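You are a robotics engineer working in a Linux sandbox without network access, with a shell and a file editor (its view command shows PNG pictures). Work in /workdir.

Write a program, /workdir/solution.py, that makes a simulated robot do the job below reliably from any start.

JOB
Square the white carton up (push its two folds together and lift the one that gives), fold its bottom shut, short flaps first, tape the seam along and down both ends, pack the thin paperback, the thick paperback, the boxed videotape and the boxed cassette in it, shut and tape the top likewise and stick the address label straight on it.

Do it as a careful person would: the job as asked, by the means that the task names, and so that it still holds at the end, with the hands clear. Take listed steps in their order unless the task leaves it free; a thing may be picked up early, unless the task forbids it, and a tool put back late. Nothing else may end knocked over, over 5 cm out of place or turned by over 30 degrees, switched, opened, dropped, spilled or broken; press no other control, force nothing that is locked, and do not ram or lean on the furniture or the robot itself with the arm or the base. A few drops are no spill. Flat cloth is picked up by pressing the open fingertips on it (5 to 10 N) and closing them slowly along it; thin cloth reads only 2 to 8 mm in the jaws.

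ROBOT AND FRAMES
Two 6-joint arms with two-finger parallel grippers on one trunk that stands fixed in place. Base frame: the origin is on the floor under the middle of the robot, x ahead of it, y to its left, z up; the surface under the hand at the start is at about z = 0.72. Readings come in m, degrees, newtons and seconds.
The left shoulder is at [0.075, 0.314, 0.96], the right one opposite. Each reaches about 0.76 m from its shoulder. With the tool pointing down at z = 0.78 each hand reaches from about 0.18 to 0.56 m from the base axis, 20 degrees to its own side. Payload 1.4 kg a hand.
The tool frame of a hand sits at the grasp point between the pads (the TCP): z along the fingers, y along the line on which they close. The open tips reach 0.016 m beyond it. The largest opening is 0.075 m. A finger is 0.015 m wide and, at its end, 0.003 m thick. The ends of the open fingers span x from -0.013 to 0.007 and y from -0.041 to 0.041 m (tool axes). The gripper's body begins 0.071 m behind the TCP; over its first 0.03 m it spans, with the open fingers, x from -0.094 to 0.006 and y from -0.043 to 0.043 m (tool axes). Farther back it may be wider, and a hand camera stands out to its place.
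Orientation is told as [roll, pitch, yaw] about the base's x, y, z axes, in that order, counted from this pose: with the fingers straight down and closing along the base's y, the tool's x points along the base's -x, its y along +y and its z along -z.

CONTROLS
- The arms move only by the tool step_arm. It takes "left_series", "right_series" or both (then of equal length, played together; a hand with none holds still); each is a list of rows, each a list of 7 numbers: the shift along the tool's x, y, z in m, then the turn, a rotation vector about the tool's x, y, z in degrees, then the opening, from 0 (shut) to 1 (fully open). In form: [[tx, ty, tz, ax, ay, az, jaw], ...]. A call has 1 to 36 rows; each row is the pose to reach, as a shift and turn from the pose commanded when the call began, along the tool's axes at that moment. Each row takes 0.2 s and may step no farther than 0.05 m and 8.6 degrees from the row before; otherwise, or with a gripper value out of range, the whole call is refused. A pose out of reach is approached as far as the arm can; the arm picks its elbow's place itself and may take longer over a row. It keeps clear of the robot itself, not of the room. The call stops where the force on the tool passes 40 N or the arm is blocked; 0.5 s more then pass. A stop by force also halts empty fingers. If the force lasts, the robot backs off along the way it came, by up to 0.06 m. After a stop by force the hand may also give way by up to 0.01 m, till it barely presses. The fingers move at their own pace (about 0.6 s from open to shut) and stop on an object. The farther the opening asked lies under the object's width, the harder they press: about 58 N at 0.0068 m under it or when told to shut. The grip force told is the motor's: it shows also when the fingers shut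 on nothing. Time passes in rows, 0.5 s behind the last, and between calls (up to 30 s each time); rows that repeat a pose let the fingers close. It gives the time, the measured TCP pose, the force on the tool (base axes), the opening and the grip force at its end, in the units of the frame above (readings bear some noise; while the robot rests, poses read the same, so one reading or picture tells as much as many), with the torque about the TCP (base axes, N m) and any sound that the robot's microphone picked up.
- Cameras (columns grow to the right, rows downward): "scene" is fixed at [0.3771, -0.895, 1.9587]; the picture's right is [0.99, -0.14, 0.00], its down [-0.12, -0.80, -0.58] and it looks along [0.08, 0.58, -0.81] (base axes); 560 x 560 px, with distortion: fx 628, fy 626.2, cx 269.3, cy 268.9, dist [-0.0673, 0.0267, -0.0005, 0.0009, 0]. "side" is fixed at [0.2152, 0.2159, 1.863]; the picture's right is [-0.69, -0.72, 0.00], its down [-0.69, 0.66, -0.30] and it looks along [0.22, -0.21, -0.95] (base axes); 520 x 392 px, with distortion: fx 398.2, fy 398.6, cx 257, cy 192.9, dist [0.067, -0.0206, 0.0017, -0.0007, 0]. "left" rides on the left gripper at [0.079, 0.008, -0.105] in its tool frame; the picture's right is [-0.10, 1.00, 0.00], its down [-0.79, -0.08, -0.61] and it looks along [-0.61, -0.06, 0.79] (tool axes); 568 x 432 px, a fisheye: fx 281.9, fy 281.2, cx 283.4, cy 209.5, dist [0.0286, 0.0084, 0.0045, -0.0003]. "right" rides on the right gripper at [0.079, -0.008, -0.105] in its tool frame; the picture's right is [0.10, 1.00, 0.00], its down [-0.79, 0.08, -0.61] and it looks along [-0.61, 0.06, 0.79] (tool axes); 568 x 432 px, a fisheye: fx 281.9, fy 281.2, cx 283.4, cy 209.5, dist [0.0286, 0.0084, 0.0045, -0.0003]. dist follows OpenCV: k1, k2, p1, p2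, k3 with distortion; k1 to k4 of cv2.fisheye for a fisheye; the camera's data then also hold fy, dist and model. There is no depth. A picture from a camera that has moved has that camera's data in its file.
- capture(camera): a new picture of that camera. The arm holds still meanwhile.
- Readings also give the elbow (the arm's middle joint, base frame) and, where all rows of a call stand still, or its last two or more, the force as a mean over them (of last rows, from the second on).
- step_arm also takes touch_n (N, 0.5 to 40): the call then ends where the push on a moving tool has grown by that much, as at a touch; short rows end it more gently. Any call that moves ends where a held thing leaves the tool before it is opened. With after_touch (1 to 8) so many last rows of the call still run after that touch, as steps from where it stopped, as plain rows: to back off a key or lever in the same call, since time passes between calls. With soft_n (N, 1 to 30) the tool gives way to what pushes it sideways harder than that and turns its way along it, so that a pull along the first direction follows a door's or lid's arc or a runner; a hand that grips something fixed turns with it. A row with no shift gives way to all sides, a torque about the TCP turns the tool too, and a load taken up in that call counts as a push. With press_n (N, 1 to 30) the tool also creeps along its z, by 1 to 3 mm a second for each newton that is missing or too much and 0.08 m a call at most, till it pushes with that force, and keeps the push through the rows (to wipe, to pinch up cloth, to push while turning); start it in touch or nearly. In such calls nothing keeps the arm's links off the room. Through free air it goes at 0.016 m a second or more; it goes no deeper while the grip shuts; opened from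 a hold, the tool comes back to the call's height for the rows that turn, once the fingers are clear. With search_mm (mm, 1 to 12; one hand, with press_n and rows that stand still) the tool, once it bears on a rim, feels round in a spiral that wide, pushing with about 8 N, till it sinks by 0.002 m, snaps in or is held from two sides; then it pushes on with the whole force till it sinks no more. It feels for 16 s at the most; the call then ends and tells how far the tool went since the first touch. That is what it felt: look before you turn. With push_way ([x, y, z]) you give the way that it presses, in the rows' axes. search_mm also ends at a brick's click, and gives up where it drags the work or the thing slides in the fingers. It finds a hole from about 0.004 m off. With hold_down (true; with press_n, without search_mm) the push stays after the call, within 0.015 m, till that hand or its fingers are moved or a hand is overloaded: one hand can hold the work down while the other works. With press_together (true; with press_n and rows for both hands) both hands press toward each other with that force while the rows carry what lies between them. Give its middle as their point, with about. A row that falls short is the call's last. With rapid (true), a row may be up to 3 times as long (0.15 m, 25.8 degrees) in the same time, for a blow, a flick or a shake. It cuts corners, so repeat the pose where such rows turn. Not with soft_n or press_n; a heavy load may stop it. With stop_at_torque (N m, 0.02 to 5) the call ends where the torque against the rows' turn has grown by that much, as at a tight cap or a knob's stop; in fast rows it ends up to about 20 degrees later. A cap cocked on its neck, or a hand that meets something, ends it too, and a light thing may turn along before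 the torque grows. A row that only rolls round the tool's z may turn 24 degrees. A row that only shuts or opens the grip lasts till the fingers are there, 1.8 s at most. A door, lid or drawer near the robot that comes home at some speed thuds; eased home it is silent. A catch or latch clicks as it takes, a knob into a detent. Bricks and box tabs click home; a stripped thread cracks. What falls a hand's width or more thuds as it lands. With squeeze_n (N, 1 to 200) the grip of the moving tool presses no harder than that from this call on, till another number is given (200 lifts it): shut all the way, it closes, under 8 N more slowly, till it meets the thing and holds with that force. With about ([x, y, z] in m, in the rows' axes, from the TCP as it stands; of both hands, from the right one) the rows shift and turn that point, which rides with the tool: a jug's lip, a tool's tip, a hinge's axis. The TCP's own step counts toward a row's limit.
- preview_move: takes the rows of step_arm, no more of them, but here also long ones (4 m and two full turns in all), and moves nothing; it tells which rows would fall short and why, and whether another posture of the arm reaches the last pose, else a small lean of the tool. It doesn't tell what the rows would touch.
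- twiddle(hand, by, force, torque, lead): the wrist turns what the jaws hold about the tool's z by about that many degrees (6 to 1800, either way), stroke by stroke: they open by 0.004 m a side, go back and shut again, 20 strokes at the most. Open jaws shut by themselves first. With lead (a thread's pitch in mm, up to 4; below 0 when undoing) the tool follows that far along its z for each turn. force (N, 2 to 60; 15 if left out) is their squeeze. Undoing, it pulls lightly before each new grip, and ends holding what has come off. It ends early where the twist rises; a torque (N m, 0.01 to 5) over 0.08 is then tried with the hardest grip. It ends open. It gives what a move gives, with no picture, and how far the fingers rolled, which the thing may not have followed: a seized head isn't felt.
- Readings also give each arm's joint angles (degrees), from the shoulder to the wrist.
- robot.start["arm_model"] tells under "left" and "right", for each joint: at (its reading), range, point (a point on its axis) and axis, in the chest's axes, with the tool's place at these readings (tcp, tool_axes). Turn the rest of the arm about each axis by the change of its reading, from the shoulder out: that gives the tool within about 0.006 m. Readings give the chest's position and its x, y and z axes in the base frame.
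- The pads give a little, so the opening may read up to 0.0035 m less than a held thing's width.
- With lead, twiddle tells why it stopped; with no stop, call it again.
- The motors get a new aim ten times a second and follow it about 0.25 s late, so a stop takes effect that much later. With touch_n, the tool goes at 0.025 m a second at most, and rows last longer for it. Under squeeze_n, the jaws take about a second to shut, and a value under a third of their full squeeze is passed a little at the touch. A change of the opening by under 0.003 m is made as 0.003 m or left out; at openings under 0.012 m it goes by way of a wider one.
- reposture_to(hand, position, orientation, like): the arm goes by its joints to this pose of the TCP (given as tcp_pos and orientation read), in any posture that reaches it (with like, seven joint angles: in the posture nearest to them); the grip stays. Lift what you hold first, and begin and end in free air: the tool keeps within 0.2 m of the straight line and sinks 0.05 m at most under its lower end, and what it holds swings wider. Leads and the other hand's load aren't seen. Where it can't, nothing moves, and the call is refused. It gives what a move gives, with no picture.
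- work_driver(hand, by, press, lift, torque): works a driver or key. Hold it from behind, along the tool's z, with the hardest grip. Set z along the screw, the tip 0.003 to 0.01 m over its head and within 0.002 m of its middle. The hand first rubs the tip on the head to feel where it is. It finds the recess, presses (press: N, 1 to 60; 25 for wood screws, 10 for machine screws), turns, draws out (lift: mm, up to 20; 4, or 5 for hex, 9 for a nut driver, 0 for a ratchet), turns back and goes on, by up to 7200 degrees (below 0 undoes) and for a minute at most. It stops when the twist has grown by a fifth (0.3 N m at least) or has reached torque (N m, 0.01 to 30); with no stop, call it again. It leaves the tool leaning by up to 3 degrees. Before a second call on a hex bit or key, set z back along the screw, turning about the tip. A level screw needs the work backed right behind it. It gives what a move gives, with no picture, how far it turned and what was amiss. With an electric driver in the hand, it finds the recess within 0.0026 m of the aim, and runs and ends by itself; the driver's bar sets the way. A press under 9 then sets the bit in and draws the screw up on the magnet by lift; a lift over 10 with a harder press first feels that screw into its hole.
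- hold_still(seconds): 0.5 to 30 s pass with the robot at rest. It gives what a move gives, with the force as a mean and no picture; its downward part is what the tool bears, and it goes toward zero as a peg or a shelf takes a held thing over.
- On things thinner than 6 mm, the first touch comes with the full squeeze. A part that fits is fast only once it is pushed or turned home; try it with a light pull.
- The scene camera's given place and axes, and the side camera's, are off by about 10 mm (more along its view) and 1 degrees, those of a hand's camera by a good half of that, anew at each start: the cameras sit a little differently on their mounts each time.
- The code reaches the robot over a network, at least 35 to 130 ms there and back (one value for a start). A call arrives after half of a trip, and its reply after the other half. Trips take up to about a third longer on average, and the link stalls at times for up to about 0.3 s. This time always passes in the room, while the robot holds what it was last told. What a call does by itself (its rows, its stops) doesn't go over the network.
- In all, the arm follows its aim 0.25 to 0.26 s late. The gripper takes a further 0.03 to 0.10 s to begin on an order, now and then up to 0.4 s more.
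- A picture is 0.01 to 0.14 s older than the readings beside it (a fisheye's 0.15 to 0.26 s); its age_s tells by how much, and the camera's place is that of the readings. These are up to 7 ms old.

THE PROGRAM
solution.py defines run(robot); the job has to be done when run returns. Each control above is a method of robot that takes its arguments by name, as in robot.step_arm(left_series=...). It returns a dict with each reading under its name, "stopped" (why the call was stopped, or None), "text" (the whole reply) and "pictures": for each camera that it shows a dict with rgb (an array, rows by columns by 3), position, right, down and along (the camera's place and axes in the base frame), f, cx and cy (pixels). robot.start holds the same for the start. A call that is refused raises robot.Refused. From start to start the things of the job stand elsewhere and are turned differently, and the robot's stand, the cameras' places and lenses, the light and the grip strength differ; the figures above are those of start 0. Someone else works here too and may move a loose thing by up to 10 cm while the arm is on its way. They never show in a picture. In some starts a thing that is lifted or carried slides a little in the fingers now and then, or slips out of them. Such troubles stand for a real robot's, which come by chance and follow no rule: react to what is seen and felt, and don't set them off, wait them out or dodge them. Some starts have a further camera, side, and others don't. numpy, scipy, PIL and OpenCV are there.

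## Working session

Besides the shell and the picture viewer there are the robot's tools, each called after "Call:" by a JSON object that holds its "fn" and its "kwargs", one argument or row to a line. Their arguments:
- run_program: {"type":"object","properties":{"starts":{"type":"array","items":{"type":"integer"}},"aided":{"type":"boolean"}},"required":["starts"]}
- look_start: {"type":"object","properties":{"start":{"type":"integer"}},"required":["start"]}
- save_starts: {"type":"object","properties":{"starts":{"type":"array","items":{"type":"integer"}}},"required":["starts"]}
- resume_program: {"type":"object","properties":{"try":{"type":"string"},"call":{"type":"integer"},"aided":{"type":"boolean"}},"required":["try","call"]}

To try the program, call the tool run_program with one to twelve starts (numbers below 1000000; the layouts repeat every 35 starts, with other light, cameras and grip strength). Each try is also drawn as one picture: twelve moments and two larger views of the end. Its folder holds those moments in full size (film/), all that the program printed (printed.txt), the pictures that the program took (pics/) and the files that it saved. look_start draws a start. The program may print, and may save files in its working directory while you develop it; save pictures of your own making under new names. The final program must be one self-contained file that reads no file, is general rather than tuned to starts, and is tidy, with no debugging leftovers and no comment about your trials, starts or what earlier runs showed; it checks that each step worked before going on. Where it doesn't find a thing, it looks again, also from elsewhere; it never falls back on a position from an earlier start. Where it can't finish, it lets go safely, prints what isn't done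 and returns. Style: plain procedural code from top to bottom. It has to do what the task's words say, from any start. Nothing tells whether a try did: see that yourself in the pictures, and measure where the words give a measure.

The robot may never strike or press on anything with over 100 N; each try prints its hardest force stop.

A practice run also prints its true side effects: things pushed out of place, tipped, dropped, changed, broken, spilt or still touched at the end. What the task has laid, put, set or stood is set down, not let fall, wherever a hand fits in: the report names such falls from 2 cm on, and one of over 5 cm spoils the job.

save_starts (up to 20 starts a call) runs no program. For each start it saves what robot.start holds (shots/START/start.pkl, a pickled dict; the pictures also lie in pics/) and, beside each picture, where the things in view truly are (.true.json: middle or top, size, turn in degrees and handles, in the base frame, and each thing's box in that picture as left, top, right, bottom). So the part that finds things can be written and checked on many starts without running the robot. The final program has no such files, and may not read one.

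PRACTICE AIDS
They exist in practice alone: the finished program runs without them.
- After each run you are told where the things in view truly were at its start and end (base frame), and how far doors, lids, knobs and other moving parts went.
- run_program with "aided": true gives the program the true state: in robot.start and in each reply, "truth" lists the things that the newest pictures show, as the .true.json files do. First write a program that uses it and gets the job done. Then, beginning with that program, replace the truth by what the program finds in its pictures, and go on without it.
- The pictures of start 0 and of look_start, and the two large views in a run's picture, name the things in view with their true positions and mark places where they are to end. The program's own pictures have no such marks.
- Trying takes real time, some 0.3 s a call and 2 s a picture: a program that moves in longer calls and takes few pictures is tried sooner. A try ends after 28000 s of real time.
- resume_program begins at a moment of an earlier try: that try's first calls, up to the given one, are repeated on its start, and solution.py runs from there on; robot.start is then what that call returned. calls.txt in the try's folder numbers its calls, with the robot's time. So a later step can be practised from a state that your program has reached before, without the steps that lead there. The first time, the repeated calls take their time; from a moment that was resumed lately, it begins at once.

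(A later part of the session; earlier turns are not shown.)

```bash
cd /workdir && cat src/move.py && cat src/turn.py
```

```text
# ---------------------------------------------------------------- moving

def note(r):
    """Keeps a reply, and where the hands truly are."""
    S["last"], S["heard"] = r, S.get("heard", "") + r["text"].partition("heard:")[2]
    for h in HANDS:
        m = S[h]
        m["read"] = np.array(r[h + "_joint angles"])[JOINTS]
        m["width"], m["force"] = r[h + "_width"], np.array(r[h + "_wrist_force"])
        m["lag"] = m.get("sent", m["read"]) - m["read"]
        place(h)
    return r


def place(h):
    m = S[h]
    m["q"] = m["read"] + m["offset"] + droop(h, m["read"]) - FLEX / SOFT * m["lag"]
    m["p"], m["R"] = forward(h, m["q"])[:2]


def stay(h):
    """Follows the robot when it makes the pose that it has reached its command."""
    m = S[h]
    m["sent"] = m["read"]
    m["aim"] = forward(h, m["read"] + m["offset"] + droop(h, m["read"]))[:2]


def renew(h):
    """Makes the pose that a hand has reached its command, so that the command is known again."""
    r = S["last"]
    try:
        r = S["robot"].reposture_to(hand=h, position=r[h + "_tcp_pos"], orientation=r[h + "_orientation"], like=r[h + "_joint angles"])
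    except S["robot"].Refused:
        return
    stay(h)
    note(r)
    S[h]["unsure"] = False


def begin(robot):
    S["robot"] = robot
    S["room"] = {"table": [box((0.6, 0, TABLE - 0.05), (0.75, 2, 0.1))], "trunk": [box((-0.035, 0, 0.665), (0.41, 0.92, 0.41))]}
    S["fixed"] = [name for name in robot.start["pictures"] if name not in HANDS]
    S.update({name: {} for name in S["fixed"]})
    load_arms(robot.start)
    note(robot.start)
    for h in HANDS:
        stay(h)
        S[h].update(jaw=min(1.0, S[h]["width"] / 0.075), load=[], weight=None, unsure=False)


def blend(a, b, t):
    return a[0] + t * (b[0] - a[0]), a[1] @ Rotation.from_rotvec(t * Rotation.from_matrix(a[1].T @ b[1]).as_rotvec()).as_matrix()


def within_reach(h, p, R, margin=4.0):
    """The axes R, rolled and pitched as little as needed for the arm to reach p."""
    q, room = solve(h, p, R)
    if room >= margin:
        return R
    low, high = S[h]["range"][5] + S[h]["offset"][5]
    q[5] = np.clip(q[5], low + margin, high - margin)
    R = forward(h, q)[1]
    pitches = np.arange(-70, 71)
    across = unit(np.cross(EZ, p - S[h]["shoulder"]))
    choices = Rotation.from_rotvec(np.radians(pitches)[:, None] * across).as_matrix() @ R
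    return choices[np.argmax(np.minimum(solve(h, p, choices)[1], margin) - 0.1 * np.abs(pitches))]


def play(tracks, **options):
    """Runs rows of true (position, axes, jaw) for one or both hands."""
    for k in range(0, len(next(iter(tracks.values()))), 36):
        series, before = {}, {h: dict(S[h]) for h in tracks}
        for h, track in tracks.items():
            m = S[h]
            p0, R0 = forward(h, m["sent"])[:2]
            series[h + "_series"] = []
            for p, R, m["jaw"] in track[k:k + 36]:
                q = solve(h, p, R)[0]
                m["sent"], m["aim"] = q - m["offset"] - droop(h, q), (p, R)
                if m["weight"]:
                    m["sent"] = m["sent"] + give(h, q, m["weight"][0] * EZ, p + R @ m["weight"][1])
                p, R = forward(h, m["sent"])[:2]
                series[h + "_series"].append(np.r_[R0.T @ (p - p0), rotvec(R0.T @ R), m["jaw"]].tolist())
        try:
            r = S["robot"].step_arm(**series, **options)
        except S["robot"].Refused:
            for h in tracks:
                S[h].update(before[h])
            raise Again("a pose is beyond an arm")
        if not r["stopped"] and "out of reach" in r["text"]:
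            r["stopped"] = "out of reach"
        for h in (HANDS if "passed its limit" in r["stopped"] else tracks) if r["stopped"] else ():
            S[h]["read"] = np.array(r[h + "_joint angles"])[JOINTS]
            stay(h)
        note(r)
        for h in HANDS:
            S[h]["unsure"] |= bool(r["stopped"]) and "passed its limit" not in r["stopped"]
            if S[h]["load"] and (S[h]["width"] < 0.008 or f"({h} hand): the held thing left" in (r["stopped"] or "")):
                S[h].update(load=[], weight=None)
                raise Dropped(f"the {h} hand lost what it held")
        if r["stopped"]:
            done = k + int(re.search(r"row (\d+)|$", r["stopped"])[1] or 36)
            if "left the tool" in r["stopped"] and done < len(track):
                return go(**{h: track[done:] for h, track in tracks.items()}, **options)
            break
    return r


def rows(ways, step, turn):
    """Cuts lists of way points, one list for each hand, into rows that are short enough."""
    now = {h: (*S[h]["aim"], S[h]["jaw"]) for h in ways}
    tracks = {h: [] for h in ways}
    for k in range(max(len(w) for w in ways.values())):
        to = {}
        for h, w in ways.items():
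            given = (tuple(w[k]) + (None, None))[:3] if k < len(w) else (None, None, None)
            to[h] = tuple(old if new is None else new for old, new in zip(now[h], given))
        n = max(max(1, math.ceil(np.linalg.norm(to[h][0] - now[h][0]) / step - 1e-6),
                    math.ceil(np.linalg.norm(rotvec(now[h][1].T @ to[h][1])) / turn - 1e-6)) for h in ways)
        for h in ways:
            tracks[h] += [(*blend(now[h], to[h], (i + 1) / n), to[h][2]) for i in range(n)]
        now = to
    return tracks


def go(left=None, right=None, step=0.03, turn=7.0, rest=0, **options):
    """Moves through lists of way points (position, axes, jaw); None keeps a part as it is."""
    ways = {h: w if isinstance(w, list) else [w] for h, w in (("left", left), ("right", right)) if w is not None}
    tracks = {h: [(p, within_reach(h, p, R), jaw) for p, R, jaw in track] for h, track in rows(ways, step, turn).items()}
    return play({h: track + track[-1:] * rest for h, track in rows(tracks, 0.047, 8.1).items()}, **options)


def other(h):
    return HANDS[1 - HANDS.index(h)]


def obstacles(*without):
    return [b for name, boxes in S["room"].items() if name not in without for b in boxes]


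def route(h, goal, margin=0.025):
    """Way points to a pose along straight lines of the joints, with a detour where something is in the way."""
    jaw, boxes = max(S[h]["jaw"], goal[2]), obstacles()
    fellow = arm_balls(other(h), *S[other(h)]["aim"], S[other(h)]["jaw"])[::2]

    def clearance(q):
        balls = arm_balls(h, *forward(h, q)[:2], jaw, q)
        return min(gap(balls, boxes), between(balls[::2], fellow) - 0.02)

    def joints(p, R, up=0.0, back=0.0):
        p = p + up * EZ + back * unit((S[h]["shoulder"] - p) * vec(1, 1, 0))
        low, high = S[h]["range"].T + S[h]["offset"]
        return np.clip(solve(h, p, within_reach(h, p, R, 8))[0], low + 5, high - 5)

    a, b = S[h]["aim"], (goal[0], within_reach(h, *goal[:2]))
    qa, qb = solve(h, *a)[0], solve(h, *b)[0]
    ca, cb = min(margin, clearance(qa)), min(margin, clearance(qb))
    detours = [[]]
    for up, back in ((0.04, 0), (0.08, 0), (0.08, 0.06), (0.13, 0.03), (0.13, 0.1), (0.2, 0.06), (0.2, 0.14), (0.27, 0.1)):
        ua, ub = joints(*a, up, back * 0.5), joints(*b, up, back * 0.5)
        detours += [[ub], [ua], [ua, ub], [ua, joints(*blend(a, b, 0.5), up * 1.3, back), ub]]
    best = (-1.0, None)
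    for via in detours:
        stops = [qa] + via + [qb]
        path = np.vstack([np.linspace(p, q, 2 + int(np.abs(q - p).max() / 5))[1:] for p, q in zip(stops, stops[1:])])
        worst = 0.0
        for i in np.random.default_rng(0).permutation(len(path)):
            need = min(margin, ca + 0.0006 * np.abs(path[i] - qa).max(), cb + 0.0006 * np.abs(path[i] - qb).max())
            worst = min(worst, clearance(path[i]) - need)
            if worst < best[0]:
                break
        if worst > best[0]:
            best = (worst, path)
        if worst > -0.002:
            break
    return [forward(h, q)[:2] + (goal[2],) for q in best[1][:-1]] + [b + (goal[2],)]


def travel(h, goal, **options):
    return go(**{h: route(h, goal)}, step=0.045, turn=8.0, **options)


def finger(p, R, jaw, side=0):
    """The way point that puts the outer corner of one finger's end (side 1 or -1), or the point between both, at p."""
    return np.asarray(p) - R @ vec(0.001, side * (jaw * 0.0375 + 0.0023), 0.016), R, jaw


def finger_now(h, side=0):
    return S[h]["p"] + S[h]["R"] @ vec(0.001, side * (S[h]["width"] / 2 + 0.0023), 0.016)


def moved(way, shift, jaw=None):
    return way[0] + shift, way[1], way[2] if jaw is None else jaw


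def ease(h, ways, *without):
    """How well a hand can take way points: the least of its room in the joints (3 mm a degree) and its gap to things."""
    least, boxes = 1.0, obstacles(*without)
    for p, R, jaw in ways:
        q, room = solve(h, p, R)
        if room < 0:
            return room / 1000
        least = min(least, room / 300, gap(arm_balls(h, p, R, jaw, q), boxes))
    return least


def leaning(h, way, force, at=None):
    """The way point to command so that the hand stays at `way` while it pushes with `force` at the point `at`."""
    p, R = way[:2]
    q = solve(h, p, within_reach(h, p, R))[0]
    p0, R0 = forward(h, q)[:2]
    p1, R1 = forward(h, q + give(h, q, force, p + R @ FINGER_END if at is None else at))[:2]
    return (p + p1 - p0, R1 @ R0.T @ R) + tuple(way[2:])


def settle(most=0.025, times=2, **ways):
    """Commands beyond way points by what the soft arms lack, till the fingertips are there; after overshooting, by less."""
    lacked, gain = dict.fromkeys(ways, np.zeros(3)), dict.fromkeys(ways, 0.9)
    for _ in range(times):
        moves = {}
        for h, (p, R, jaw) in ways.items():
            lack = p + R @ FINGER_END - S[h]["p"] - S[h]["R"] @ FINGER_END
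            gain[h] *= 0.5 if lack @ lacked[h] < -0.4 * lacked[h] @ lacked[h] else 1
            beyond, lacked[h] = S[h]["aim"][0] + gain[h] * lack - p, lack
            if np.linalg.norm(lack) > 0.0025:
                moves[h] = (p + beyond * min(1.0, most / np.linalg.norm(beyond)), S[h]["aim"][1], jaw)
        if not moves or S["last"]["stopped"]:
            return
        go(**moves, step=0.003)


def reach_to(h, way, times=3, step=0.015):
    """Goes to a way point from near by, commanding beyond it by what the hand lacks."""
    m = S[h]
    lack = m["aim"][0] - m["p"] + (m["aim"][1] - m["R"]) @ FINGER_END
    go(**{h: moved(way, lack * vec(0.8, 0.8, 0))}, step=step, rest=1)
    settle(times=times, **{h: way})


def let_go(h, jaw, *shifts):
    """Opens a hand where it is, and draws it away."""
    S[h].update(load=[], weight=None)
    p, R = S[h]["aim"]
    go(**{h: [(p, R)] + [(p, R, jaw)] * 3 + [(p + shift,) for shift in shifts]}, step=0.02)


def withdraw():
    """Lets the hands go slack and lifts them off whatever they touch."""
    for h in HANDS:
        go(**{h: (S[h]["p"], S[h]["R"])}, step=0.02)
        if not S[h]["load"]:
            let_go(h, min(1.0, S[h]["width"] / 0.075 + 0.25), 0.03 * (EZ - S[h]["R"][:, 2]))


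def search(merit, starts, spread, tries=120):
    """The numbers near one of the starts that have the most merit, and that merit."""
    dice = np.random.default_rng(1)
    best = sorted(((merit(vec(*x)), vec(*x)) for x in starts), key=lambda b: -b[0])[:3]
    for k in range(tries):
        i = k % len(best) if k < 0.6 * tries else int(np.argmax([b[0] for b in best]))
        x = best[i][1] + dice.normal(size=len(spread)) * spread * (1.1 - k / tries) * (dice.random(len(spread)) < 0.7)
        best[i] = max(best[i], (merit(x), x), key=lambda b: b[0])
    return max(best, key=lambda b: b[0])[::-1]


# ---------------------------------------------------------------- turning the carton between both hands

def end_grip(h, x, c, clear=0.0, force=0.0):
    """A hand's shut fingertips at the middle of an end wall; x tells how it is toed in, pitched and rolled."""
    side = (1, -1)[h == "right"]
    d, m, u = c["R"].T
    R = axes(-side * sind(x[0]) * d - cosd(x[0]) * (cosd(x[1]) * u + sind(x[1]) * m), x=d) @ rot(EZ, x[2] - 90)
    return leaning(h, finger(c["at"] + side * (LONG / 2 + CARD + 0.002 + clear) * d - 0.008 * u, R, 0), -side * force * d)


def tipped(c, goal, tip, s, lift=0.0):
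    """The standing carton, part of its way to (x, y, azimuth), where it is tipped toward the robot by an angle."""
    R = rot(EZ, (goal[2] - heading(c["R"][:, 0])) * min(1, 1.6 * s)) @ rot(c["R"][:, 0], tip * s) @ c["R"]
    at = c["at"] + (goal - c["at"]) * s * (2 - s)
    at[2] = TABLE + lift - R[2] @ vec(0, -WIDE / 2 - CARD, TABLE - c["at"][2])
    return carton(at, R, c["shear"], c["flaps"])


def best_carry(c, goal, tip, pitch, lift, room):
    """A place near the goal for the carton, and the two hands' grips on the way there."""
    wish, things = vec(*goal, 36, pitch, 0, 36, pitch, 0), obstacles("table", "carton")

    def merit(x):
        path = [tipped(c, x[:3], tip, s, lift) for s in (0.3, 0.6, 1)]
        least = min(0.02, min(gap(carton_balls(now), things) for now in path), x[0] - 0.1 - S["edge"], (min(x[3], x[6]) - 22) / 250)
        least = min(least, *[room(dict(path[-1], R=rot(EZ, miss) @ path[-1]["R"])) for miss in (-3, 1)])
        for h, grip in zip(HANDS, (x[3:6], x[6:])):
            ways = [end_grip(h, grip, now) for now in path] + [end_grip(h, grip, now, 0.02) for now in (c, path[-1])]
            least = min(least, ease(h, ways, "carton"))
        return least - np.abs(x - wish) @ (0.06, 0.06, 2e-4, 1e-4, 5e-5, 3e-4, 1e-4, 5e-5, 3e-4)
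    x, best = search(merit, [wish], (0.012, 0.015, 4, 4, 6, 4, 4, 6, 4), 120)
    log("   carry", np.round(x, 3), best, room(tipped(c, x[:3], tip, 1)))
    return x[:3], dict(left=x[3:6], right=x[6:])


def carry(goal, tip, pitch, lift, room=lambda c: 1.0):
    """Takes the standing carton between both hands, turns it, tips it by an angle and sets it down."""
    c = S["carton"]
    goal, grips = best_carry(c, goal, tip, pitch, lift, room)
    end = tipped(c, goal, tip, 1)

    def both(*steps):
        return {h: [end_grip(h, grips[h], *step) for step in steps] for h in HANDS}
    approach(**{h: ways[0] for h, ways in both((c, 0.025)).items()})
    go(**both((c, 0.004), (c,), (c, 0, 7)), step=0.007, rest=1)
    check("squeezed", HANDS)
    go(**both(*[(tipped(c, goal, tip, s, lift), 0, 7) for s in np.linspace(0, 1, 9)], (tipped(c, goal, tip, 1, -0.003), 0, 7)), step=0.015, turn=5)
    go(**both((end,), (end, 0.02)), step=0.012)
    put_carton(carton(end["at"], end["R"] * vec(-1, 1, -1), 90, c["flaps"][::-1]) if tip else end)
    locate(*[c][:tip])
    check("carried")


def bring(wish, near=0.025, turn=4, room=lambda c: 1.0):
    """Finds the standing carton, and carries it to a place unless it is near there and leaves the arms room."""
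    locate()
    for k in range(4):
        goal = work_spot(S["carton"], wish)
        log("   bring", k, room(S["carton"]))
        if not apart(S["carton"], goal, near + 0.01 * k, turn + 3 * k) and room(S["carton"]) > 0.012 - 0.004 * k:
            return
        carry((*goal["at"][:2], heading(goal["R"][:, 0])), 0, 40, 0.003, room)
    raise Again("the carton doesn't get to where the hands can work on it")


def lay_down():
    bring(WORK, 0.04, 10)
    carry((0.45, 0, 90), 90, 76, 0.014)
    if S["carton"]["R"][2, 2] > 0.5:
        raise Again("the carton is not turned over")
```

```bash
cd /workdir && cat src/stand.py && cat exp/carryroom.py && cat exp/park2.py && cat sub.py && cat mk.sh && cat final.py
```

```text
# ---------------------------------------------------------------- keeping track of the carton

WORK, TAPING, FACING = (0.44, -0.03, 130), (0.435, -0.04, 135), (0.41, -0.02, 86)


def apart(a, b, near, turn):
    """Whether two states of the carton differ by more than a distance or a turn."""
    return np.linalg.norm(a["at"] - b["at"]) > near or abs(wrapped(heading(a["R"][:, 0]) - heading(b["R"][:, 0]))) > turn


def best_fit(cams, guesses, **freedom):
    """The guess that fits the pictures best, near by or else farther off."""
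    fits = [fit_carton(cams, guesses[0], **freedom)]
    if fits[0]["seen"] < 0.65:
        fits += [search_carton(cams, guess) for guess in guesses]
    return max(fits, key=lambda fit: fit["seen"])


def watch(*hands, flaps=None):
    """Looks at the carton without moving, and tells whether it is where it was."""
    old = S["carton"]
    if flaps is not None:
        old["flaps"][0] = flaps
    cams = pictures(*hands)
    new, near = best_fit(cams, [old]), fit_carton(cams, old, shift=0.005, turn=2, reaches=(8, 6, 4, 3))
    if apart(new, near, 0.007, 3) and new["seen"] < near["seen"] + 0.1:
        new = near
    if new["seen"] > 0.5:
        put_carton(new)
    return new["seen"] > 0.4 and not apart(old, new, 0.014, 6)


def locate(*others):
    """Takes both hands aside and finds the carton, as it was last told or as one of the other guesses."""
    guesses = [S["carton"], *others]
    aside(*HANDS)
    cams = pictures(*HANDS)
    for sideways in (0, 25, -25, None):
        c = best_fit(cams, guesses, shift=0.03, turn=10, shear=6)
        if c["seen"] > 0.45:
            S["cams"] = cams
            return put_carton(c)
        if sideways is None:
            raise Trouble("the carton is not found")
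        log("   locate again", c["seen"])
        cams = []
        for h in HANDS:
            cams.append(view(h, guesses[0]["at"], sideways, 0.34))
            aside(h)
        cams += pictures()


def approach(**ways):
    """Takes hands to way points by the carton, and makes sure that it is still there."""
    for h, way in ways.items():
        travel(h, way)
    old = S["carton"]
    if not watch(*[h for h in HANDS if h not in ways]):
        raise Again("the carton was moved")
    put_carton(old)


# ---------------------------------------------------------------- standing the carton up

def upright(x, y, azimuth, like):
    """A carton like the given one, standing on the end that is not worked on."""
    below = FLAP if like["flaps"][1].max() < 45 else CARD
    return carton(vec(x, y, TABLE + below + HIGH / 2), rot(EZ, azimuth), like["shear"], like["flaps"])


def carton_balls(c):
    return np.c_[rims(c).reshape(-1, 3)[::3], np.zeros(256)]


def work_spot(c, wish=WORK):
    """The carton standing where both hands can work on it."""
    things = obstacles("table", "carton")

    def merit(x):
        return min(gap(carton_balls(upright(*x, c)), things), 0.025) - np.abs(x - wish) @ (0.3, 0.2, 0.002)
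    return upright(*search(merit, [wish], (0.01, 0.015, 2), 40)[0], c)


def stand_up():
    """Takes the lying carton by its upper long flap, carries it hanging, sets its far edge down and tips it over that edge."""
    locate()
    c = S["carton"]
    goal = work_spot(c)
    turn = wrapped(heading(-goal["R"][:, 0]) - heading(c["R"][:, 0]))
    foot = vec(0, -WIDE / 2 - CARD, TABLE - goal["at"][2])
    first, last = c["at"] + c["R"] @ foot, goal["at"] + goal["R"] @ (foot * vec(1, -1, 1))

    def posed(tilt, bend=0.0):
        s = min(1.0, tilt / 55)
        R = rot(EZ, turn * s * s) @ rot(c["R"][:, 0], -tilt) @ c["R"]
        edge = first + (last - first) * s * (2 - s) + np.interp(tilt, (0, 25, 55, 62), (0, 0.015, 0.012, 0.001)) * EZ
        return carton(edge - R @ foot, R, c["shear"], c["flaps"] + np.array([[0, -bend * (1 - s), 0, 0], [0] * 4]))

    def grip(x, tilt):
        now = posed(tilt, x[2])
        hinge, along, up, out = flap(now, 1, now["flaps"][0, 1])
        return hinge + 0.045 * up + x[0] * along + out * CARD / 2, axes(-cosd(x[1]) * up - sind(x[1]) * along, y=out), 0.0

    def before(x, back):
        p, R, _ = grip(x, 0)
        return p - 0.018 * R[:, 1] - back * R[:, 2], R, 1.0

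    def merit(x):
        ways = [before(x, 0.07)] + [grip(x, tilt) for tilt in (0, 30, 55, 90)]
        return min(ease("left", ways, "carton"), 0.025) - np.abs(x - (0.03, 40, 28)) @ (0.1, 2e-4, 4e-4)
    x, room = search(merit, [(0.03, 40, 28)], (0.015, 8, 4), 40)
    log("   stand", x, room, goal["at"], heading(goal["R"][:, 0]), min(gap(carton_balls(posed(t)), obstacles("table", "carton")) for t in range(0, 91, 6)))
    approach(left=before(x, 0.08))
    go(left=before(x, 0), right=(S["right"]["aim"][0] + vec(0, -0.17, 0.04),), step=0.015, rest=1)
    p, R, _ = grip(x, 0)
    go(left=[(p - share * 0.018 * R[:, 1], R, jaw) for share, jaw in ((0.6, 0.6), (0.3, 0.3), (0, 0.1), (0, 0))], rest=2, squeeze_n=200)
    log("   width", S["left"]["width"])
    go(left=[grip(x, tilt) for tilt in (10, 20, 30, 40, 48, 55, 62, 70, 80, 90)], step=0.02, turn=5, rest=2)
    p, R, _ = grip(x, 90)
    go(left=[(p, R, 0.2), (p, R, 0.4), (p, R, 0.4), (p - 0.08 * R[:, 2],)], step=0.02)
    put_carton(goal)
    locate(c)
    check("stood")
    if S["carton"]["R"][2, 2] < 0.9:
        raise Again("the carton is not stood up")
exec(open('/workdir/dev.py').read())
out=[]
def log(*a): out.append(a)
seen=set()
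R=[r for p in ('106','110','116') for r in runs(p)]
for run in R[int(sys.argv[1])::2]:
    st=states(run)
    for name,n in marks(run):
        if name.startswith('fold the short') or 'fold the short' in name:
            S.update(st[n]); c=S['carton']; t=time.time()
            r0=room_to_tape(c); goal=work_spot(c,TAPING)
            out.clear(); best_carry(c,(*goal['at'][:2],heading(goal['R'][:,0])),0,40,0.003,room_to_tape)
            print(run[:12],int(run.split('start')[1])%35,name[-12:-6],np.round(c['at'][:2],3),round(heading(c['R'][:,0])),f"room {r0:.3f} goal",np.round(goal['at'][:2],3),round(heading(goal['R'][:,0])),f"{room_to_tape(goal):.3f} ->",out[0][1][:3],f"merit {out[0][2]:.3f} room {out[0][3]:.3f}  {time.time()-t:.1f}s",flush=True)
exec(open('/workdir/dev.py').read())
out=[]
def log(*a): out.append(a)
R=[r for p in ('106','110','116') for r in runs(p)]+['119_start107']
def hand_gap(spot,c): return min(gap(arm_balls('right',*over_gun(spot,TAPING_GRIP,z,0.64)),panels(c)) for z in (0,0.07))
for run in R[int(sys.argv[1])::2]:
    st=states(run); ms=[n for name,n in marks(run) if name=='held']
    if not ms: continue
    S.update(st[ms[0]]); c=S['carton']; pk=S['parking']
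    print(run[:12],int(run.split('start')[1])%35,'board',np.round(S['board'][0][:2],2),round(S['board'][1]),'park',np.round(pk[0][:2],3),round(pk[1]),'carton',np.round(c['at'][:2],3),f"hand gap {hand_gap(pk,c):.3f} gun gap {gap(gun_balls(pk),panels(c)):.3f} joint room {min(solve('right',*over_gun(pk,g,0)[:2])[1] for g in (PLAIN_GRIP,TAPING_GRIP)):.0f}",flush=True)
def sub(f,a,b,n=1):
    f='/workdir/'+(f if '/' in f else 'src/'+f+'.py')
    s=open(f).read(); assert s.count(a)>=1,(f,a); assert n==0 or s.count(a)==1,(f,a,s.count(a)); open(f,'w').write(s.replace(a,b))
def between_(f,a,b,new):
    f='/workdir/'+(f if '/' in f else 'src/'+f+'.py')
    s=open(f).read(); i=s.index(a); j=s.index(b,i+1) if b else len(s); open(f,'w').write(s[:i]+new+s[j:])
#!/bin/bash
# usage: [RES="run:call run:call"] mk.sh exp/file.py   (sources listed in src/ORDER)
f=$1; shift
cat $(sed 's#.*#src/&.py#' src/ORDER) src/dbg.py > solution.py
if [ -n "$RES" ]; then python3 - >> solution.py <<P
import pickle,glob,base64,zlib
out=[]
for item in "$RES".split():
    run,call=item.split(':')
    d=(glob.glob('runs/'+run) or glob.glob('runs/'+run+'_*'))[0]; best=None
    with open(d+'/states.pkl','rb') as f:
        while True:
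            try: n,st=pickle.load(f)
            except EOFError: break
            if n==int(call) and not best: best=(n,st)
    assert best, item
    out.append(best)
print('_RESUME = "%s"'%base64.b64encode(zlib.compress(pickle.dumps(out))).decode())
P
fi
cat $f >> solution.py
python3 -c "import ast;ast.parse(open('solution.py').read())"
"""builds the tidy solution.py: the sources without the debugging statements"""
import ast,re,sys
DEBUG=set("log show snap tt tg ti tl check mark report align passed".split())
text="".join(open(f'src/{n}.py').read() for n in open('src/ORDER').read().split()+['main'])
text=text.replace("        if skip(k): continue\n","")
lines=text.split("\n"); cuts=[]
for node in ast.walk(ast.parse(text)):
    if isinstance(node,ast.Expr) and isinstance(node.value,ast.Call) and getattr(node.value.func,'id','') in DEBUG:
        assert node.lineno==node.end_lineno, node.lineno
        cuts.append((node.lineno-1,node.col_offset,node.end_col_offset))
for i,a,b in sorted(cuts,reverse=True):
    l=lines[i]; head,tail=l[:a],l[b:]
    if head.strip(): lines[i]=head.rstrip().rstrip(';')+tail
    else: lines[i]=head+tail.lstrip('; ') if tail.strip() else None
text="\n".join(l for l in lines if l is not None)
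text=re.sub(r"except Again as why:\n(\s+)if not","except Again:\n\\1if not",text)
tree=ast.parse(text)
used={n.id for n in ast.walk(tree) if isinstance(n,ast.Name) and isinstance(n.ctx,ast.Load)}
print("unused:",[n.name for n in tree.body if isinstance(n,(ast.FunctionDef,ast.ClassDef)) and n.name not in used and n.name!='run'], "debug left:",used&(DEBUG|{'truth','skip','mine'}))
head=open('src/head.txt').read()
open('solution.py','w').write(head+text)
print(len((head+text).split("\n")),"lines")
```

```bash
cd /workdir && cat src/base.py && cat src/things.py && cat src/cam.py
```

```text
import functools
import math
import re
import numpy as np
import cv2
from scipy.spatial.transform import Rotation

HANDS = ("left", "right")
DOWN = np.diag([-1.0, 1.0, -1.0])
EX, EY, EZ = np.eye(3)
TABLE = 0.72
FINGER_END = np.array([0, 0, 0.016])
S = {}


class Trouble(Exception):
    """A step that can't be done."""


class Again(Trouble):
    """A step that has to be begun anew."""


class Dropped(Again):
    """A thing has slipped out of the fingers."""


def vec(*a):
    return np.array(a, float)


def unit(v):
    v = np.asarray(v, float)
    return v / np.linalg.norm(v)


def sind(a):
    return math.sin(math.radians(a))


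def cosd(a):
    return math.cos(math.radians(a))


def heading(v):
    return math.degrees(math.atan2(v[1], v[0]))


def wrapped(angle, period=360):
    return (angle + period / 2) % period - period / 2


def rot(axis, deg):
    return turned(unit(axis) * deg)


def rotvec(R):
    return np.degrees(Rotation.from_matrix(R).as_rotvec())


def turned(degrees):
    """The rotation that a rotation vector stands for."""
    return cv2.Rodrigues(np.radians(degrees))[0]


def square(M):
    """The rotation nearest to M."""
    U, _, V = np.linalg.svd(M)
    return U @ V


def axes(z, x=None, y=None):
    """Tool axes from the fingers' direction and a wish for the tool's x or y."""
    z = unit(z)
    if x is not None:
        y = unit(np.cross(z, x))
    else:
        y = unit(np.asarray(y, float) - z * np.dot(y, z))
    return np.column_stack([np.cross(y, z), y, z])


# ---------------------------------------------------------------- arm model

JOINTS = [0, 1, 3, 4, 5, 6]
UPRIGHT = vec(0, 0, 90, 0, 90, 0)
SOFT = np.degrees(1 / vec(250, 320, 300, 17, 14, 8))    # degrees by which a motor yields to 1 N m
FLEX = vec(0.07, 0.05, 0.08, 0.28, 0.7, 0.8)            # degrees by which a link then bends, unseen by the motor


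def chain(points, dirs, angles, p, R):
    """Turns a tool pose and the joints themselves about the joints, from the shoulder out."""
    T, t, new_points, new_dirs = np.eye(3), np.zeros(3), [], []
    for a, c, d in zip(dirs, points, np.radians(angles)):
        new_points.append(T @ c + t)
        new_dirs.append(T @ a)
        J = cv2.Rodrigues(a * d)[0]
        t = t + T @ (c - J @ c)
        T = T @ J
    return T @ p + t, T @ R, np.array(new_points), np.array(new_dirs)


def load_arms(start):
    chest, A = np.array(start["chest position"]), np.array(start["chest axes"]).T
    for h in HANDS:
        m = start["arm_model"][h]
        rest = chain(chest + np.array(m["point"])[JOINTS] @ A.T, [unit(A @ m["axis"][j]) for j in JOINTS],
                     UPRIGHT - np.array(m["at"])[JOINTS], chest + A @ m["tcp"], square(A @ np.array(m["tool_axes"]).T))
        S[h] = dict(rest=rest, shoulder=rest[2][0], range=np.array(m["range"])[JOINTS], offset=np.zeros(6),
                    base=(np.zeros(3), np.eye(3)))


def forward(h, q):
    """TCP, tool axes, joint points and joint axes at the joint angles q."""
    p, R, points, dirs = S[h]["rest"]
    p, R, points, dirs = chain(points, dirs, q - UPRIGHT, p, R)
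    t, T = S[h]["base"]
    return T @ p + t, T @ R, points @ T.T + t, dirs @ T.T


def solve(h, p, R):
    """Joint angles for poses, and the least room (degrees) left to a joint's limit; below 0 if out of reach."""
    tcp, R0, pts, dirs = S[h]["rest"]
    t, T = S[h]["base"]
    p, R = (p - t) @ T, T.T @ R
    side = dirs[0, 2]
    wrist = vec(pts[4, 0], pts[4, 1], pts[5, 2])
    W = p + R @ (R0.T @ (wrist - tcp)) - pts[0]
    psi = np.arctan2(W[..., 1], W[..., 0])
    M = R @ R0.T
    c, s = np.cos(psi)[..., None], np.sin(psi)[..., None]
    r0, r1, r2 = c * M[..., 0, :] + s * M[..., 1, :], c * M[..., 1, :] - s * M[..., 0, :], M[..., 2, :]
    pitch, yaw = np.arctan2(-r2[..., 0], r0[..., 0]), np.arcsin(np.clip(r1[..., 0], -1, 1))
    roll = np.arctan2(-r1[..., 2], r1[..., 1])
    link = wrist[0] - pts[3, 0]
    x = np.hypot(W[..., 0], W[..., 1]) - link * np.cos(pitch) - (pts[1, 0] - pts[0, 0])
    z = W[..., 2] + link * np.sin(pitch) - (pts[1, 2] - pts[0, 2])
    upper, fore = pts[2, 2] - pts[1, 2], (pts[3] - pts[2])[[0, 2]]
    lower = np.linalg.norm(fore)
    cos = (x * x + z * z - upper ** 2 - lower ** 2) / (2 * upper * lower)
    bend = np.arccos(np.clip(cos, -1, 1))
    q2 = np.arctan2(x, z) - np.arctan2(lower * np.sin(bend), upper + lower * np.cos(bend))
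    q3 = bend + math.atan2(fore[1], fore[0])
    q = np.degrees(np.stack([side * psi, q2, q3, pitch - q2 - q3 + math.pi / 2, math.pi / 2 - side * yaw, side * roll], -1))
    low, high = S[h]["range"].T + S[h]["offset"]
    room = np.minimum(np.minimum(q - low, high - q).min(-1), np.degrees(bend) - 20)
    return q, np.where(cos > 1, -20 - 100 * (cos - 1), room)


def droop(h, q):
    """Degrees by which the links bend under their own weight."""
    p, R, points, dirs = forward(h, q)
    torque = np.zeros(6)
    for k, weight, at in ((2, 10, points[1:3].mean(0)), (3, 9, points[2:4].mean(0)), (4, 4, points[4]), (5, 4, points[5]),
                          (6, 7, p + R @ vec(-0.03, 0, -0.09))):
        torque[:k] -= weight * (dirs[:k, 0] * (at[1] - points[:k, 1]) - dirs[:k, 1] * (at[0] - points[:k, 0]))
    return FLEX * torque


def give(h, q, force, at):
    """Degrees by which the joints give way while the hand pushes with a force at a point."""
    _, _, points, dirs = forward(h, q)
    return np.cross(dirs, at - points) @ force * (SOFT + FLEX)


# ---------------------------------------------------------------- room for a hand

def line(a, b, n, radius):
    t = np.arange(n)[:, None] / (n - 1)
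    return np.append(a, radius) * (1 - t) + np.append(b, radius) * t


@functools.lru_cache(None)
def hand_balls(jaw):
    """Balls (x, y, z, radius) in the tool frame that outline the fingers and the palm."""
    w, parts = jaw * 0.0375, []
    for s in (-1, 1):
        for x0, x1, x2 in ((0.007, 0.007, 0.005), (0.001, -0.013, -0.035), (-0.005, -0.033, -0.075)):
            parts += [line((x0, s * (w + 0.0023), 0.016), (x1, s * (w + 0.009), -0.014), 4, 0),
                      line((x1, s * (w + 0.009), -0.014), (x2, s * (w + 0.028), -0.06), 5, 0),
                      line((x0, s * w, 0.016), (x2, s * w, -0.06), 5, 0)]
    return np.vstack(parts + [line((-0.088, y, -0.08), (-0.008, y, -0.08), 5, 0.016) for y in (-0.03, 0, 0.03)])


WRIST = np.vstack([line((-0.044, 0, -0.11), (-0.044, 0, -0.19), 4, 0.032), line((0, 0, -0.124), (0.07, 0, -0.122), 6, 0.007),
                   [(0.086, 0, -0.118, 0.022)]])


def arm_balls(h, p, R, jaw, q=None):
    """Balls in the base frame that outline the hand, what it holds, and last the wrist and the arm."""
    balls = np.vstack([hand_balls(round(jaw, 1))] + S[h]["load"] + [WRIST])
    _, _, points, dirs = forward(h, solve(h, p, R)[0] if q is None else q)
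    wrist, up = p + R @ vec(-0.044, 0, -0.166), dirs[4] * S[h]["rest"][3][4, 2]
    return np.vstack([np.c_[p + balls[:, :3] @ R.T, balls[:, 3]], line(wrist + 0.05 * up, wrist + 0.08 * up, 2, 0.045),
                      line(points[3], wrist + 0.06 * up, 3, 0.04), line(points[2], points[3], 7, 0.042),
                      line(points[1], points[2], 7, 0.042)])


def box(centre, size, R=np.eye(3)):
    return np.asarray(centre, float), np.asarray(size, float) / 2, R


def gap(balls, boxes):
    """The least distance from balls to boxes; below 0 where they overlap."""
    if not boxes:
        return 1.0
    centre, half, R = (np.array(part) for part in zip(*boxes))
    q = np.abs((balls[:, :3] - centre[:, None]) @ R) - half[:, None]
    return (np.sqrt((np.maximum(q, 0) ** 2).sum(2)) + np.minimum(q.max(2), 0) - balls[:, 3]).min()


def between(a, b):
    """The least distance between two sets of balls."""
    return (np.linalg.norm(a[:, None, :3] - b[None, :, :3], axis=2) - a[:, None, 3] - b[None, :, 3]).min()


# ---------------------------------------------------------------- the things on the table

BOARD = [(0.728, "warm", 1.0, oblong(0, 0, 0.34, 0.27)), (0.728, "warm", -1.0, oblong(0, 0, 0.326, 0.256))]
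PLATE = [(RACK_FLOOR, "warm", 1.5, oblong(0, 0, 0.2, 0.205))]
RACK = PLATE + [spine(name, item["slot"]) for name, item in ITEMS.items()]
HANDLE = 0.757


def standing(spot, parts):
    """Boxes (x, y, length, width, top) that stand on the table round a spot (place, turn)."""
    R = rot(EZ, spot[1])
    return [box(spot[0] + R @ vec(x, y, (top - TABLE) / 2), (length, width, top - TABLE), R) for x, y, length, width, top in parts]


def put(name, spot):
    """Notes where a thing stands, and the room that it takes."""
    S[name] = spot[:2]
    if name in ITEMS:
        length, width, height = ITEMS[name]["size"]
        parts = [(0, 0, length, width, RACK_FLOOR + height)]
    else:
        parts = {"gun": [(0, 0, 0.124, 0.025, 0.77), (0.06, 0, 0.025, 0.07, 0.786), (0.129, 0.027, 0.106, 0.06, 0.786),
                         (0.129, 0.027, 0.06, 0.106, 0.786), (0.205, -0.018, 0.085, 0.06, 0.786)],
                 "label": [(0.026, 0, 0.12, 0.118, 0.803)], "board": [(0, 0, 0.34, 0.27, 0.728)],
                 "rack": [(0, 0, 0.205, 0.2, 0.75)]}[name]
    S["room"][name] = standing(spot, parts)
    if name == "label":
        S["room"][name].append(box(spot[0] + 0.082 * EZ, (0.114, 0.076, 0.004), rot(EZ, spot[1])))


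def beside(spot, x, y, z=0.0):
    return spot[0] + rot(EZ, spot[1]) @ vec(x, y, z)


def put_carton(c):
    S["carton"], S["room"]["carton"] = c, panels(c)


def table_limits(cams):
    """Notes the table's near edge, and walls off what stands behind the bare table."""
    xs, ys = np.arange(0.15, 0.95, 0.01), np.arange(-0.4, 0.41, 0.05)
    points = xs[:, None, None] * EX + ys[:, None] * EY + TABLE * EZ
    votes = np.zeros(points.shape[:2], np.float32)
    for cam in cams:
        if cam["name"] in HANDS:
            red, seen = sample(cam, cv2.blur(paint(cam, "red"), (3, 3)), project(cam, points))
            votes += seen & (red - S[cam["name"]]["cast"] @ vec(1, -1, 0) < -0.13)
    covered = np.abs((points - S["carton"]["at"]) @ S["carton"]["R"])
    bare = (votes >= 2) | ((covered[..., 0] < 0.19) & (covered[..., 2] < 0.14))
    bare = bare & np.roll(bare, 1, 0)
    far = np.where(bare.any(0), xs[::-1][bare[::-1].argmax(0)], 0.6)
    S["room"]["far"] = [box((x + 0.105, y, TABLE + 0.17), (0.2, 0.05, 0.34)) for x, y in zip(far, ys) if x < 0.85]
    near = np.sort(np.where((votes >= 2).any(0), xs[(votes >= 2).argmax(0)], 1.0))
    S["edge"] = np.median(near[near < near[2] + 0.045])


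def colour_casts(cams):
    """Takes each camera's idea of white from the flat carton."""
    c = S["carton"]
    points = c["at"] + np.stack(np.meshgrid(np.linspace(-0.15, 0.15, 8), [0.005], np.linspace(-0.1, 0.1, 8)), -1)[0] @ c["R"].T
    for name in {cam["name"] for cam in cams}:
        samples = [sample(cam, cam["rgb"], project(cam, points)) for cam in cams if cam["name"] == name]
        colours = np.log(np.vstack([values[seen] for values, seen in samples] + [[(200, 200, 200)]]) + 8.0)
        S[name]["cast"] = np.clip(np.median(colours - colours.mean(1, keepdims=True), 0), -0.12, 0.12)


def viewpoint(h, target, sideways=0, least=0.3):
    """A way point from which a hand's camera sees a target clear of the fingers."""
    azimuth = heading(target - S[h]["shoulder"]) + sideways
    best = (-1, None)
    for far in least + np.arange(0, 0.21, 0.04):
        for tilt in range(-20, 46, 5):
            R = rot(EZ, azimuth) @ rot(EY, -tilt) @ DOWN
            way = (target - R @ (far * unit((-0.35, 0, 0.94)) + S[h]["mount"][0]), R, 1.0)
            merit = min(ease(h, [way]), 0.03) - 0.01 * far - 1e-5 * tilt
            best = max(best, (merit, way), key=lambda b: b[0])
    return best[1]


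def view(h, target, sideways=0, least=0.3):
    travel(h, viewpoint(h, target, sideways, least), rest=1)
    return look(h)


def aside(*hands):
    """Takes hands to their own sides, from where their cameras see the middle of the table."""
    for h in hands:
        side = (1, -1)[h == "right"]
        travel(h, (vec(0.3, side * 0.2, 1.0), rot(EZ, -40 * side) @ rot(EY, -30) @ DOWN, S[h]["jaw"]))
        if S[h]["unsure"]:
            renew(h)


def pictures(*hands):
    """New pictures of the fixed cameras and of these hands' cameras."""
    return [look(name) for name in S["fixed"] + list(hands)]


SHAPES = {"flat carton": (FLAT, 0.07), "gun": (GUN, 0.045), "label": (LABEL, 0.25), "board": (BOARD, 0.045), "rack": (RACK, 0.11)}


def spot_of(name, cams, centre, reach, yaw=0, turn=180, hands=HANDS):
    """Where a thing is; if it doesn't stand out in the pictures, the hands look for it from other sides."""
    shapes, enough = SHAPES[name]
    for h, sideways in [(h, sideways) for sideways in (0, 30, -30) for h in hands] + [(None, 0)]:
        at, found, contrast = find(cams, shapes, centre, reach, yaw, turn)
        log("   find", name, at[:2].round(3), round(found, 1), round(contrast, 2))
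        if contrast > enough:
            return at, wrapped(found)
        if h:
            cams, reach = cams + [view(h, vec(*centre[:2], TABLE), sideways)], max(reach, 0.15)
    raise Trouble(f"the {name} is not found")


def has_moved(name, spot, cams, better=1.25):
    """Whether a thing stands out much better somewhere else than where it was."""
    here = contrast_at(cams, SHAPES[name][0], spot[0], 0.008, spot[1] + vec(-3, 0, 3), 0.004)[2]
    return contrast_at(cams, SHAPES[name][0], spot[0], 0.12, spot[1] + np.arange(-30, 31, 3), 0.004)[2] > better * here


def put_rack(spot):
    """Notes where the rack stands with the items that are still in it, and how it looks with them."""
    put("rack", spot)
    for name in S.setdefault("racked", list(ITEMS)):
        put(name, (beside(spot, 0, ITEMS[name]["slot"]), spot[1]))
    SHAPES["rack"] = PLATE + [spine(name, ITEMS[name]["slot"]) for name in S["racked"]], 0.05 + 0.025 * len(S["racked"])


def find_things():
    for _ in range(2):
        cams = survey()
        if calibrate(cams):
            break
    put_carton(lying(*spot_of("flat carton", cams, (0.5, 0.05), 0.3), 2))
    colour_casts(cams)
    table_limits(cams)
    put("board", spot_of("board", cams, (0.47, -0.36), 0.2, 0, 45, ["right"]))
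    put("gun", spot_of("gun", cams, S["board"][0], 0.2, hands=["right"]))
    put("label", spot_of("label", cams, S["board"][0], 0.2, S["board"][1], 90, ["right"]))
    put_rack(spot_of("rack", cams, (0.5, 0.35), 0.28, hands=["left"]))


# ---------------------------------------------------------------- cameras

def camera(name, pic):
    """A picture with its lens and its place."""
    return dict(name=name, rgb=np.asarray(pic["rgb"]), at=np.array(pic["position"], float),
                R=square(np.column_stack([pic["right"], pic["down"], pic["along"]])),
                f=vec(pic["f"], pic.get("fy", pic["f"])), c=vec(pic["cx"], pic["cy"]),
                dist=np.array(pic["dist"], float))


def project(cam, points):
    """Pixels of points in the base frame."""
    P, k = (np.asarray(points, float) - cam["at"]) @ cam["R"], cam["dist"]
    if cam["name"] in HANDS:
        side = np.maximum(np.hypot(P[..., 0], P[..., 1]), 1e-9)
        angle = np.arctan2(side, P[..., 2])
        s = np.minimum(angle * angle, 2.0)
        xy = P[..., :2] * (angle * (1 + s * (k[0] + s * (k[1] + s * (k[2] + s * k[3])))) / side)[..., None]
    else:
        x, y = (P[..., i] / np.maximum(P[..., 2], 0.01) for i in (0, 1))
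        s = np.minimum(x * x + y * y, 1.0)
        g = 1 + s * (k[0] + s * (k[1] + s * k[4]))
        xy = np.stack([x * g + 2 * k[2] * x * y + k[3] * (s + 2 * x * x), y * g + k[2] * (s + 2 * y * y) + 2 * k[3] * x * y], -1)
    return xy * cam["f"] + cam["c"]


def rays(cam, pixels):
    """The lines of sight through pixels, in the camera's axes."""
    K = np.array([[cam["f"][0], 0, cam["c"][0]], [0, cam["f"][1], cam["c"][1]], [0, 0, 1]])
    lens = cv2.fisheye if cam["name"] in HANDS else cv2
    xy = lens.undistortPoints(np.asarray(pixels, float).reshape(-1, 1, 2), K, cam["dist"])[:, 0]
    d = np.c_[xy, np.ones(len(xy))]
    return d / np.linalg.norm(d, axis=1, keepdims=True)


def sample(cam, image, pixels):
    """An image's values at a table of pixels, and where these are in view and not hidden."""
    u, v = pixels[..., 0].astype(np.float32), pixels[..., 1].astype(np.float32)
    hidden = cv2.remap(cam["hidden"], u, v, cv2.INTER_LINEAR, borderValue=255)
    return cv2.remap(image, u, v, cv2.INTER_LINEAR), hidden == 0


def shadow(cam, balls, grow):
    """The mask of the pixels that balls hide."""
    mask = np.zeros(cam["rgb"].shape[:2], np.uint8)
    far = np.linalg.norm(balls[:, :3] - cam["at"], axis=1)
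    for (u, v), d, r in zip(project(cam, balls[:, :3]), far, balls[:, 3] + grow):
        if d > r + 0.01:
            cv2.circle(mask, (int(u), int(v)), int(cam["f"][0] * r / d), 255, -1)
    return mask


def look(name):
    """A new picture, with the camera's true place and the mask of what the robot itself hides."""
    cam = camera(name, S["robot"].capture(camera=name)["pictures"][name])
    if name in HANDS:
        cam["q"] = S[name]["q"]
    if "mount" in S[name]:
        p, R = (S[name]["p"], S[name]["R"]) if name in HANDS else (np.zeros(3), np.eye(3))
        cam["at"], cam["R"] = p + R @ S[name]["mount"][0], R @ S[name]["mount"][1]
    cam["hidden"] = np.zeros(cam["rgb"].shape[:2], np.uint8)
    for h in HANDS:
        m = S[h]
        balls = arm_balls(h, m["p"], m["R"], m["width"] / 0.075, m["q"])
        if h == name:
            cam["hidden"] |= shadow(cam, balls[:len(hand_balls(1.0))], 0.008)
        else:
            cam["hidden"] |= shadow(cam, balls, 0.015)
    return cam


def unmasked(cam):
    return dict(cam, hidden=0 * cam["hidden"])
```

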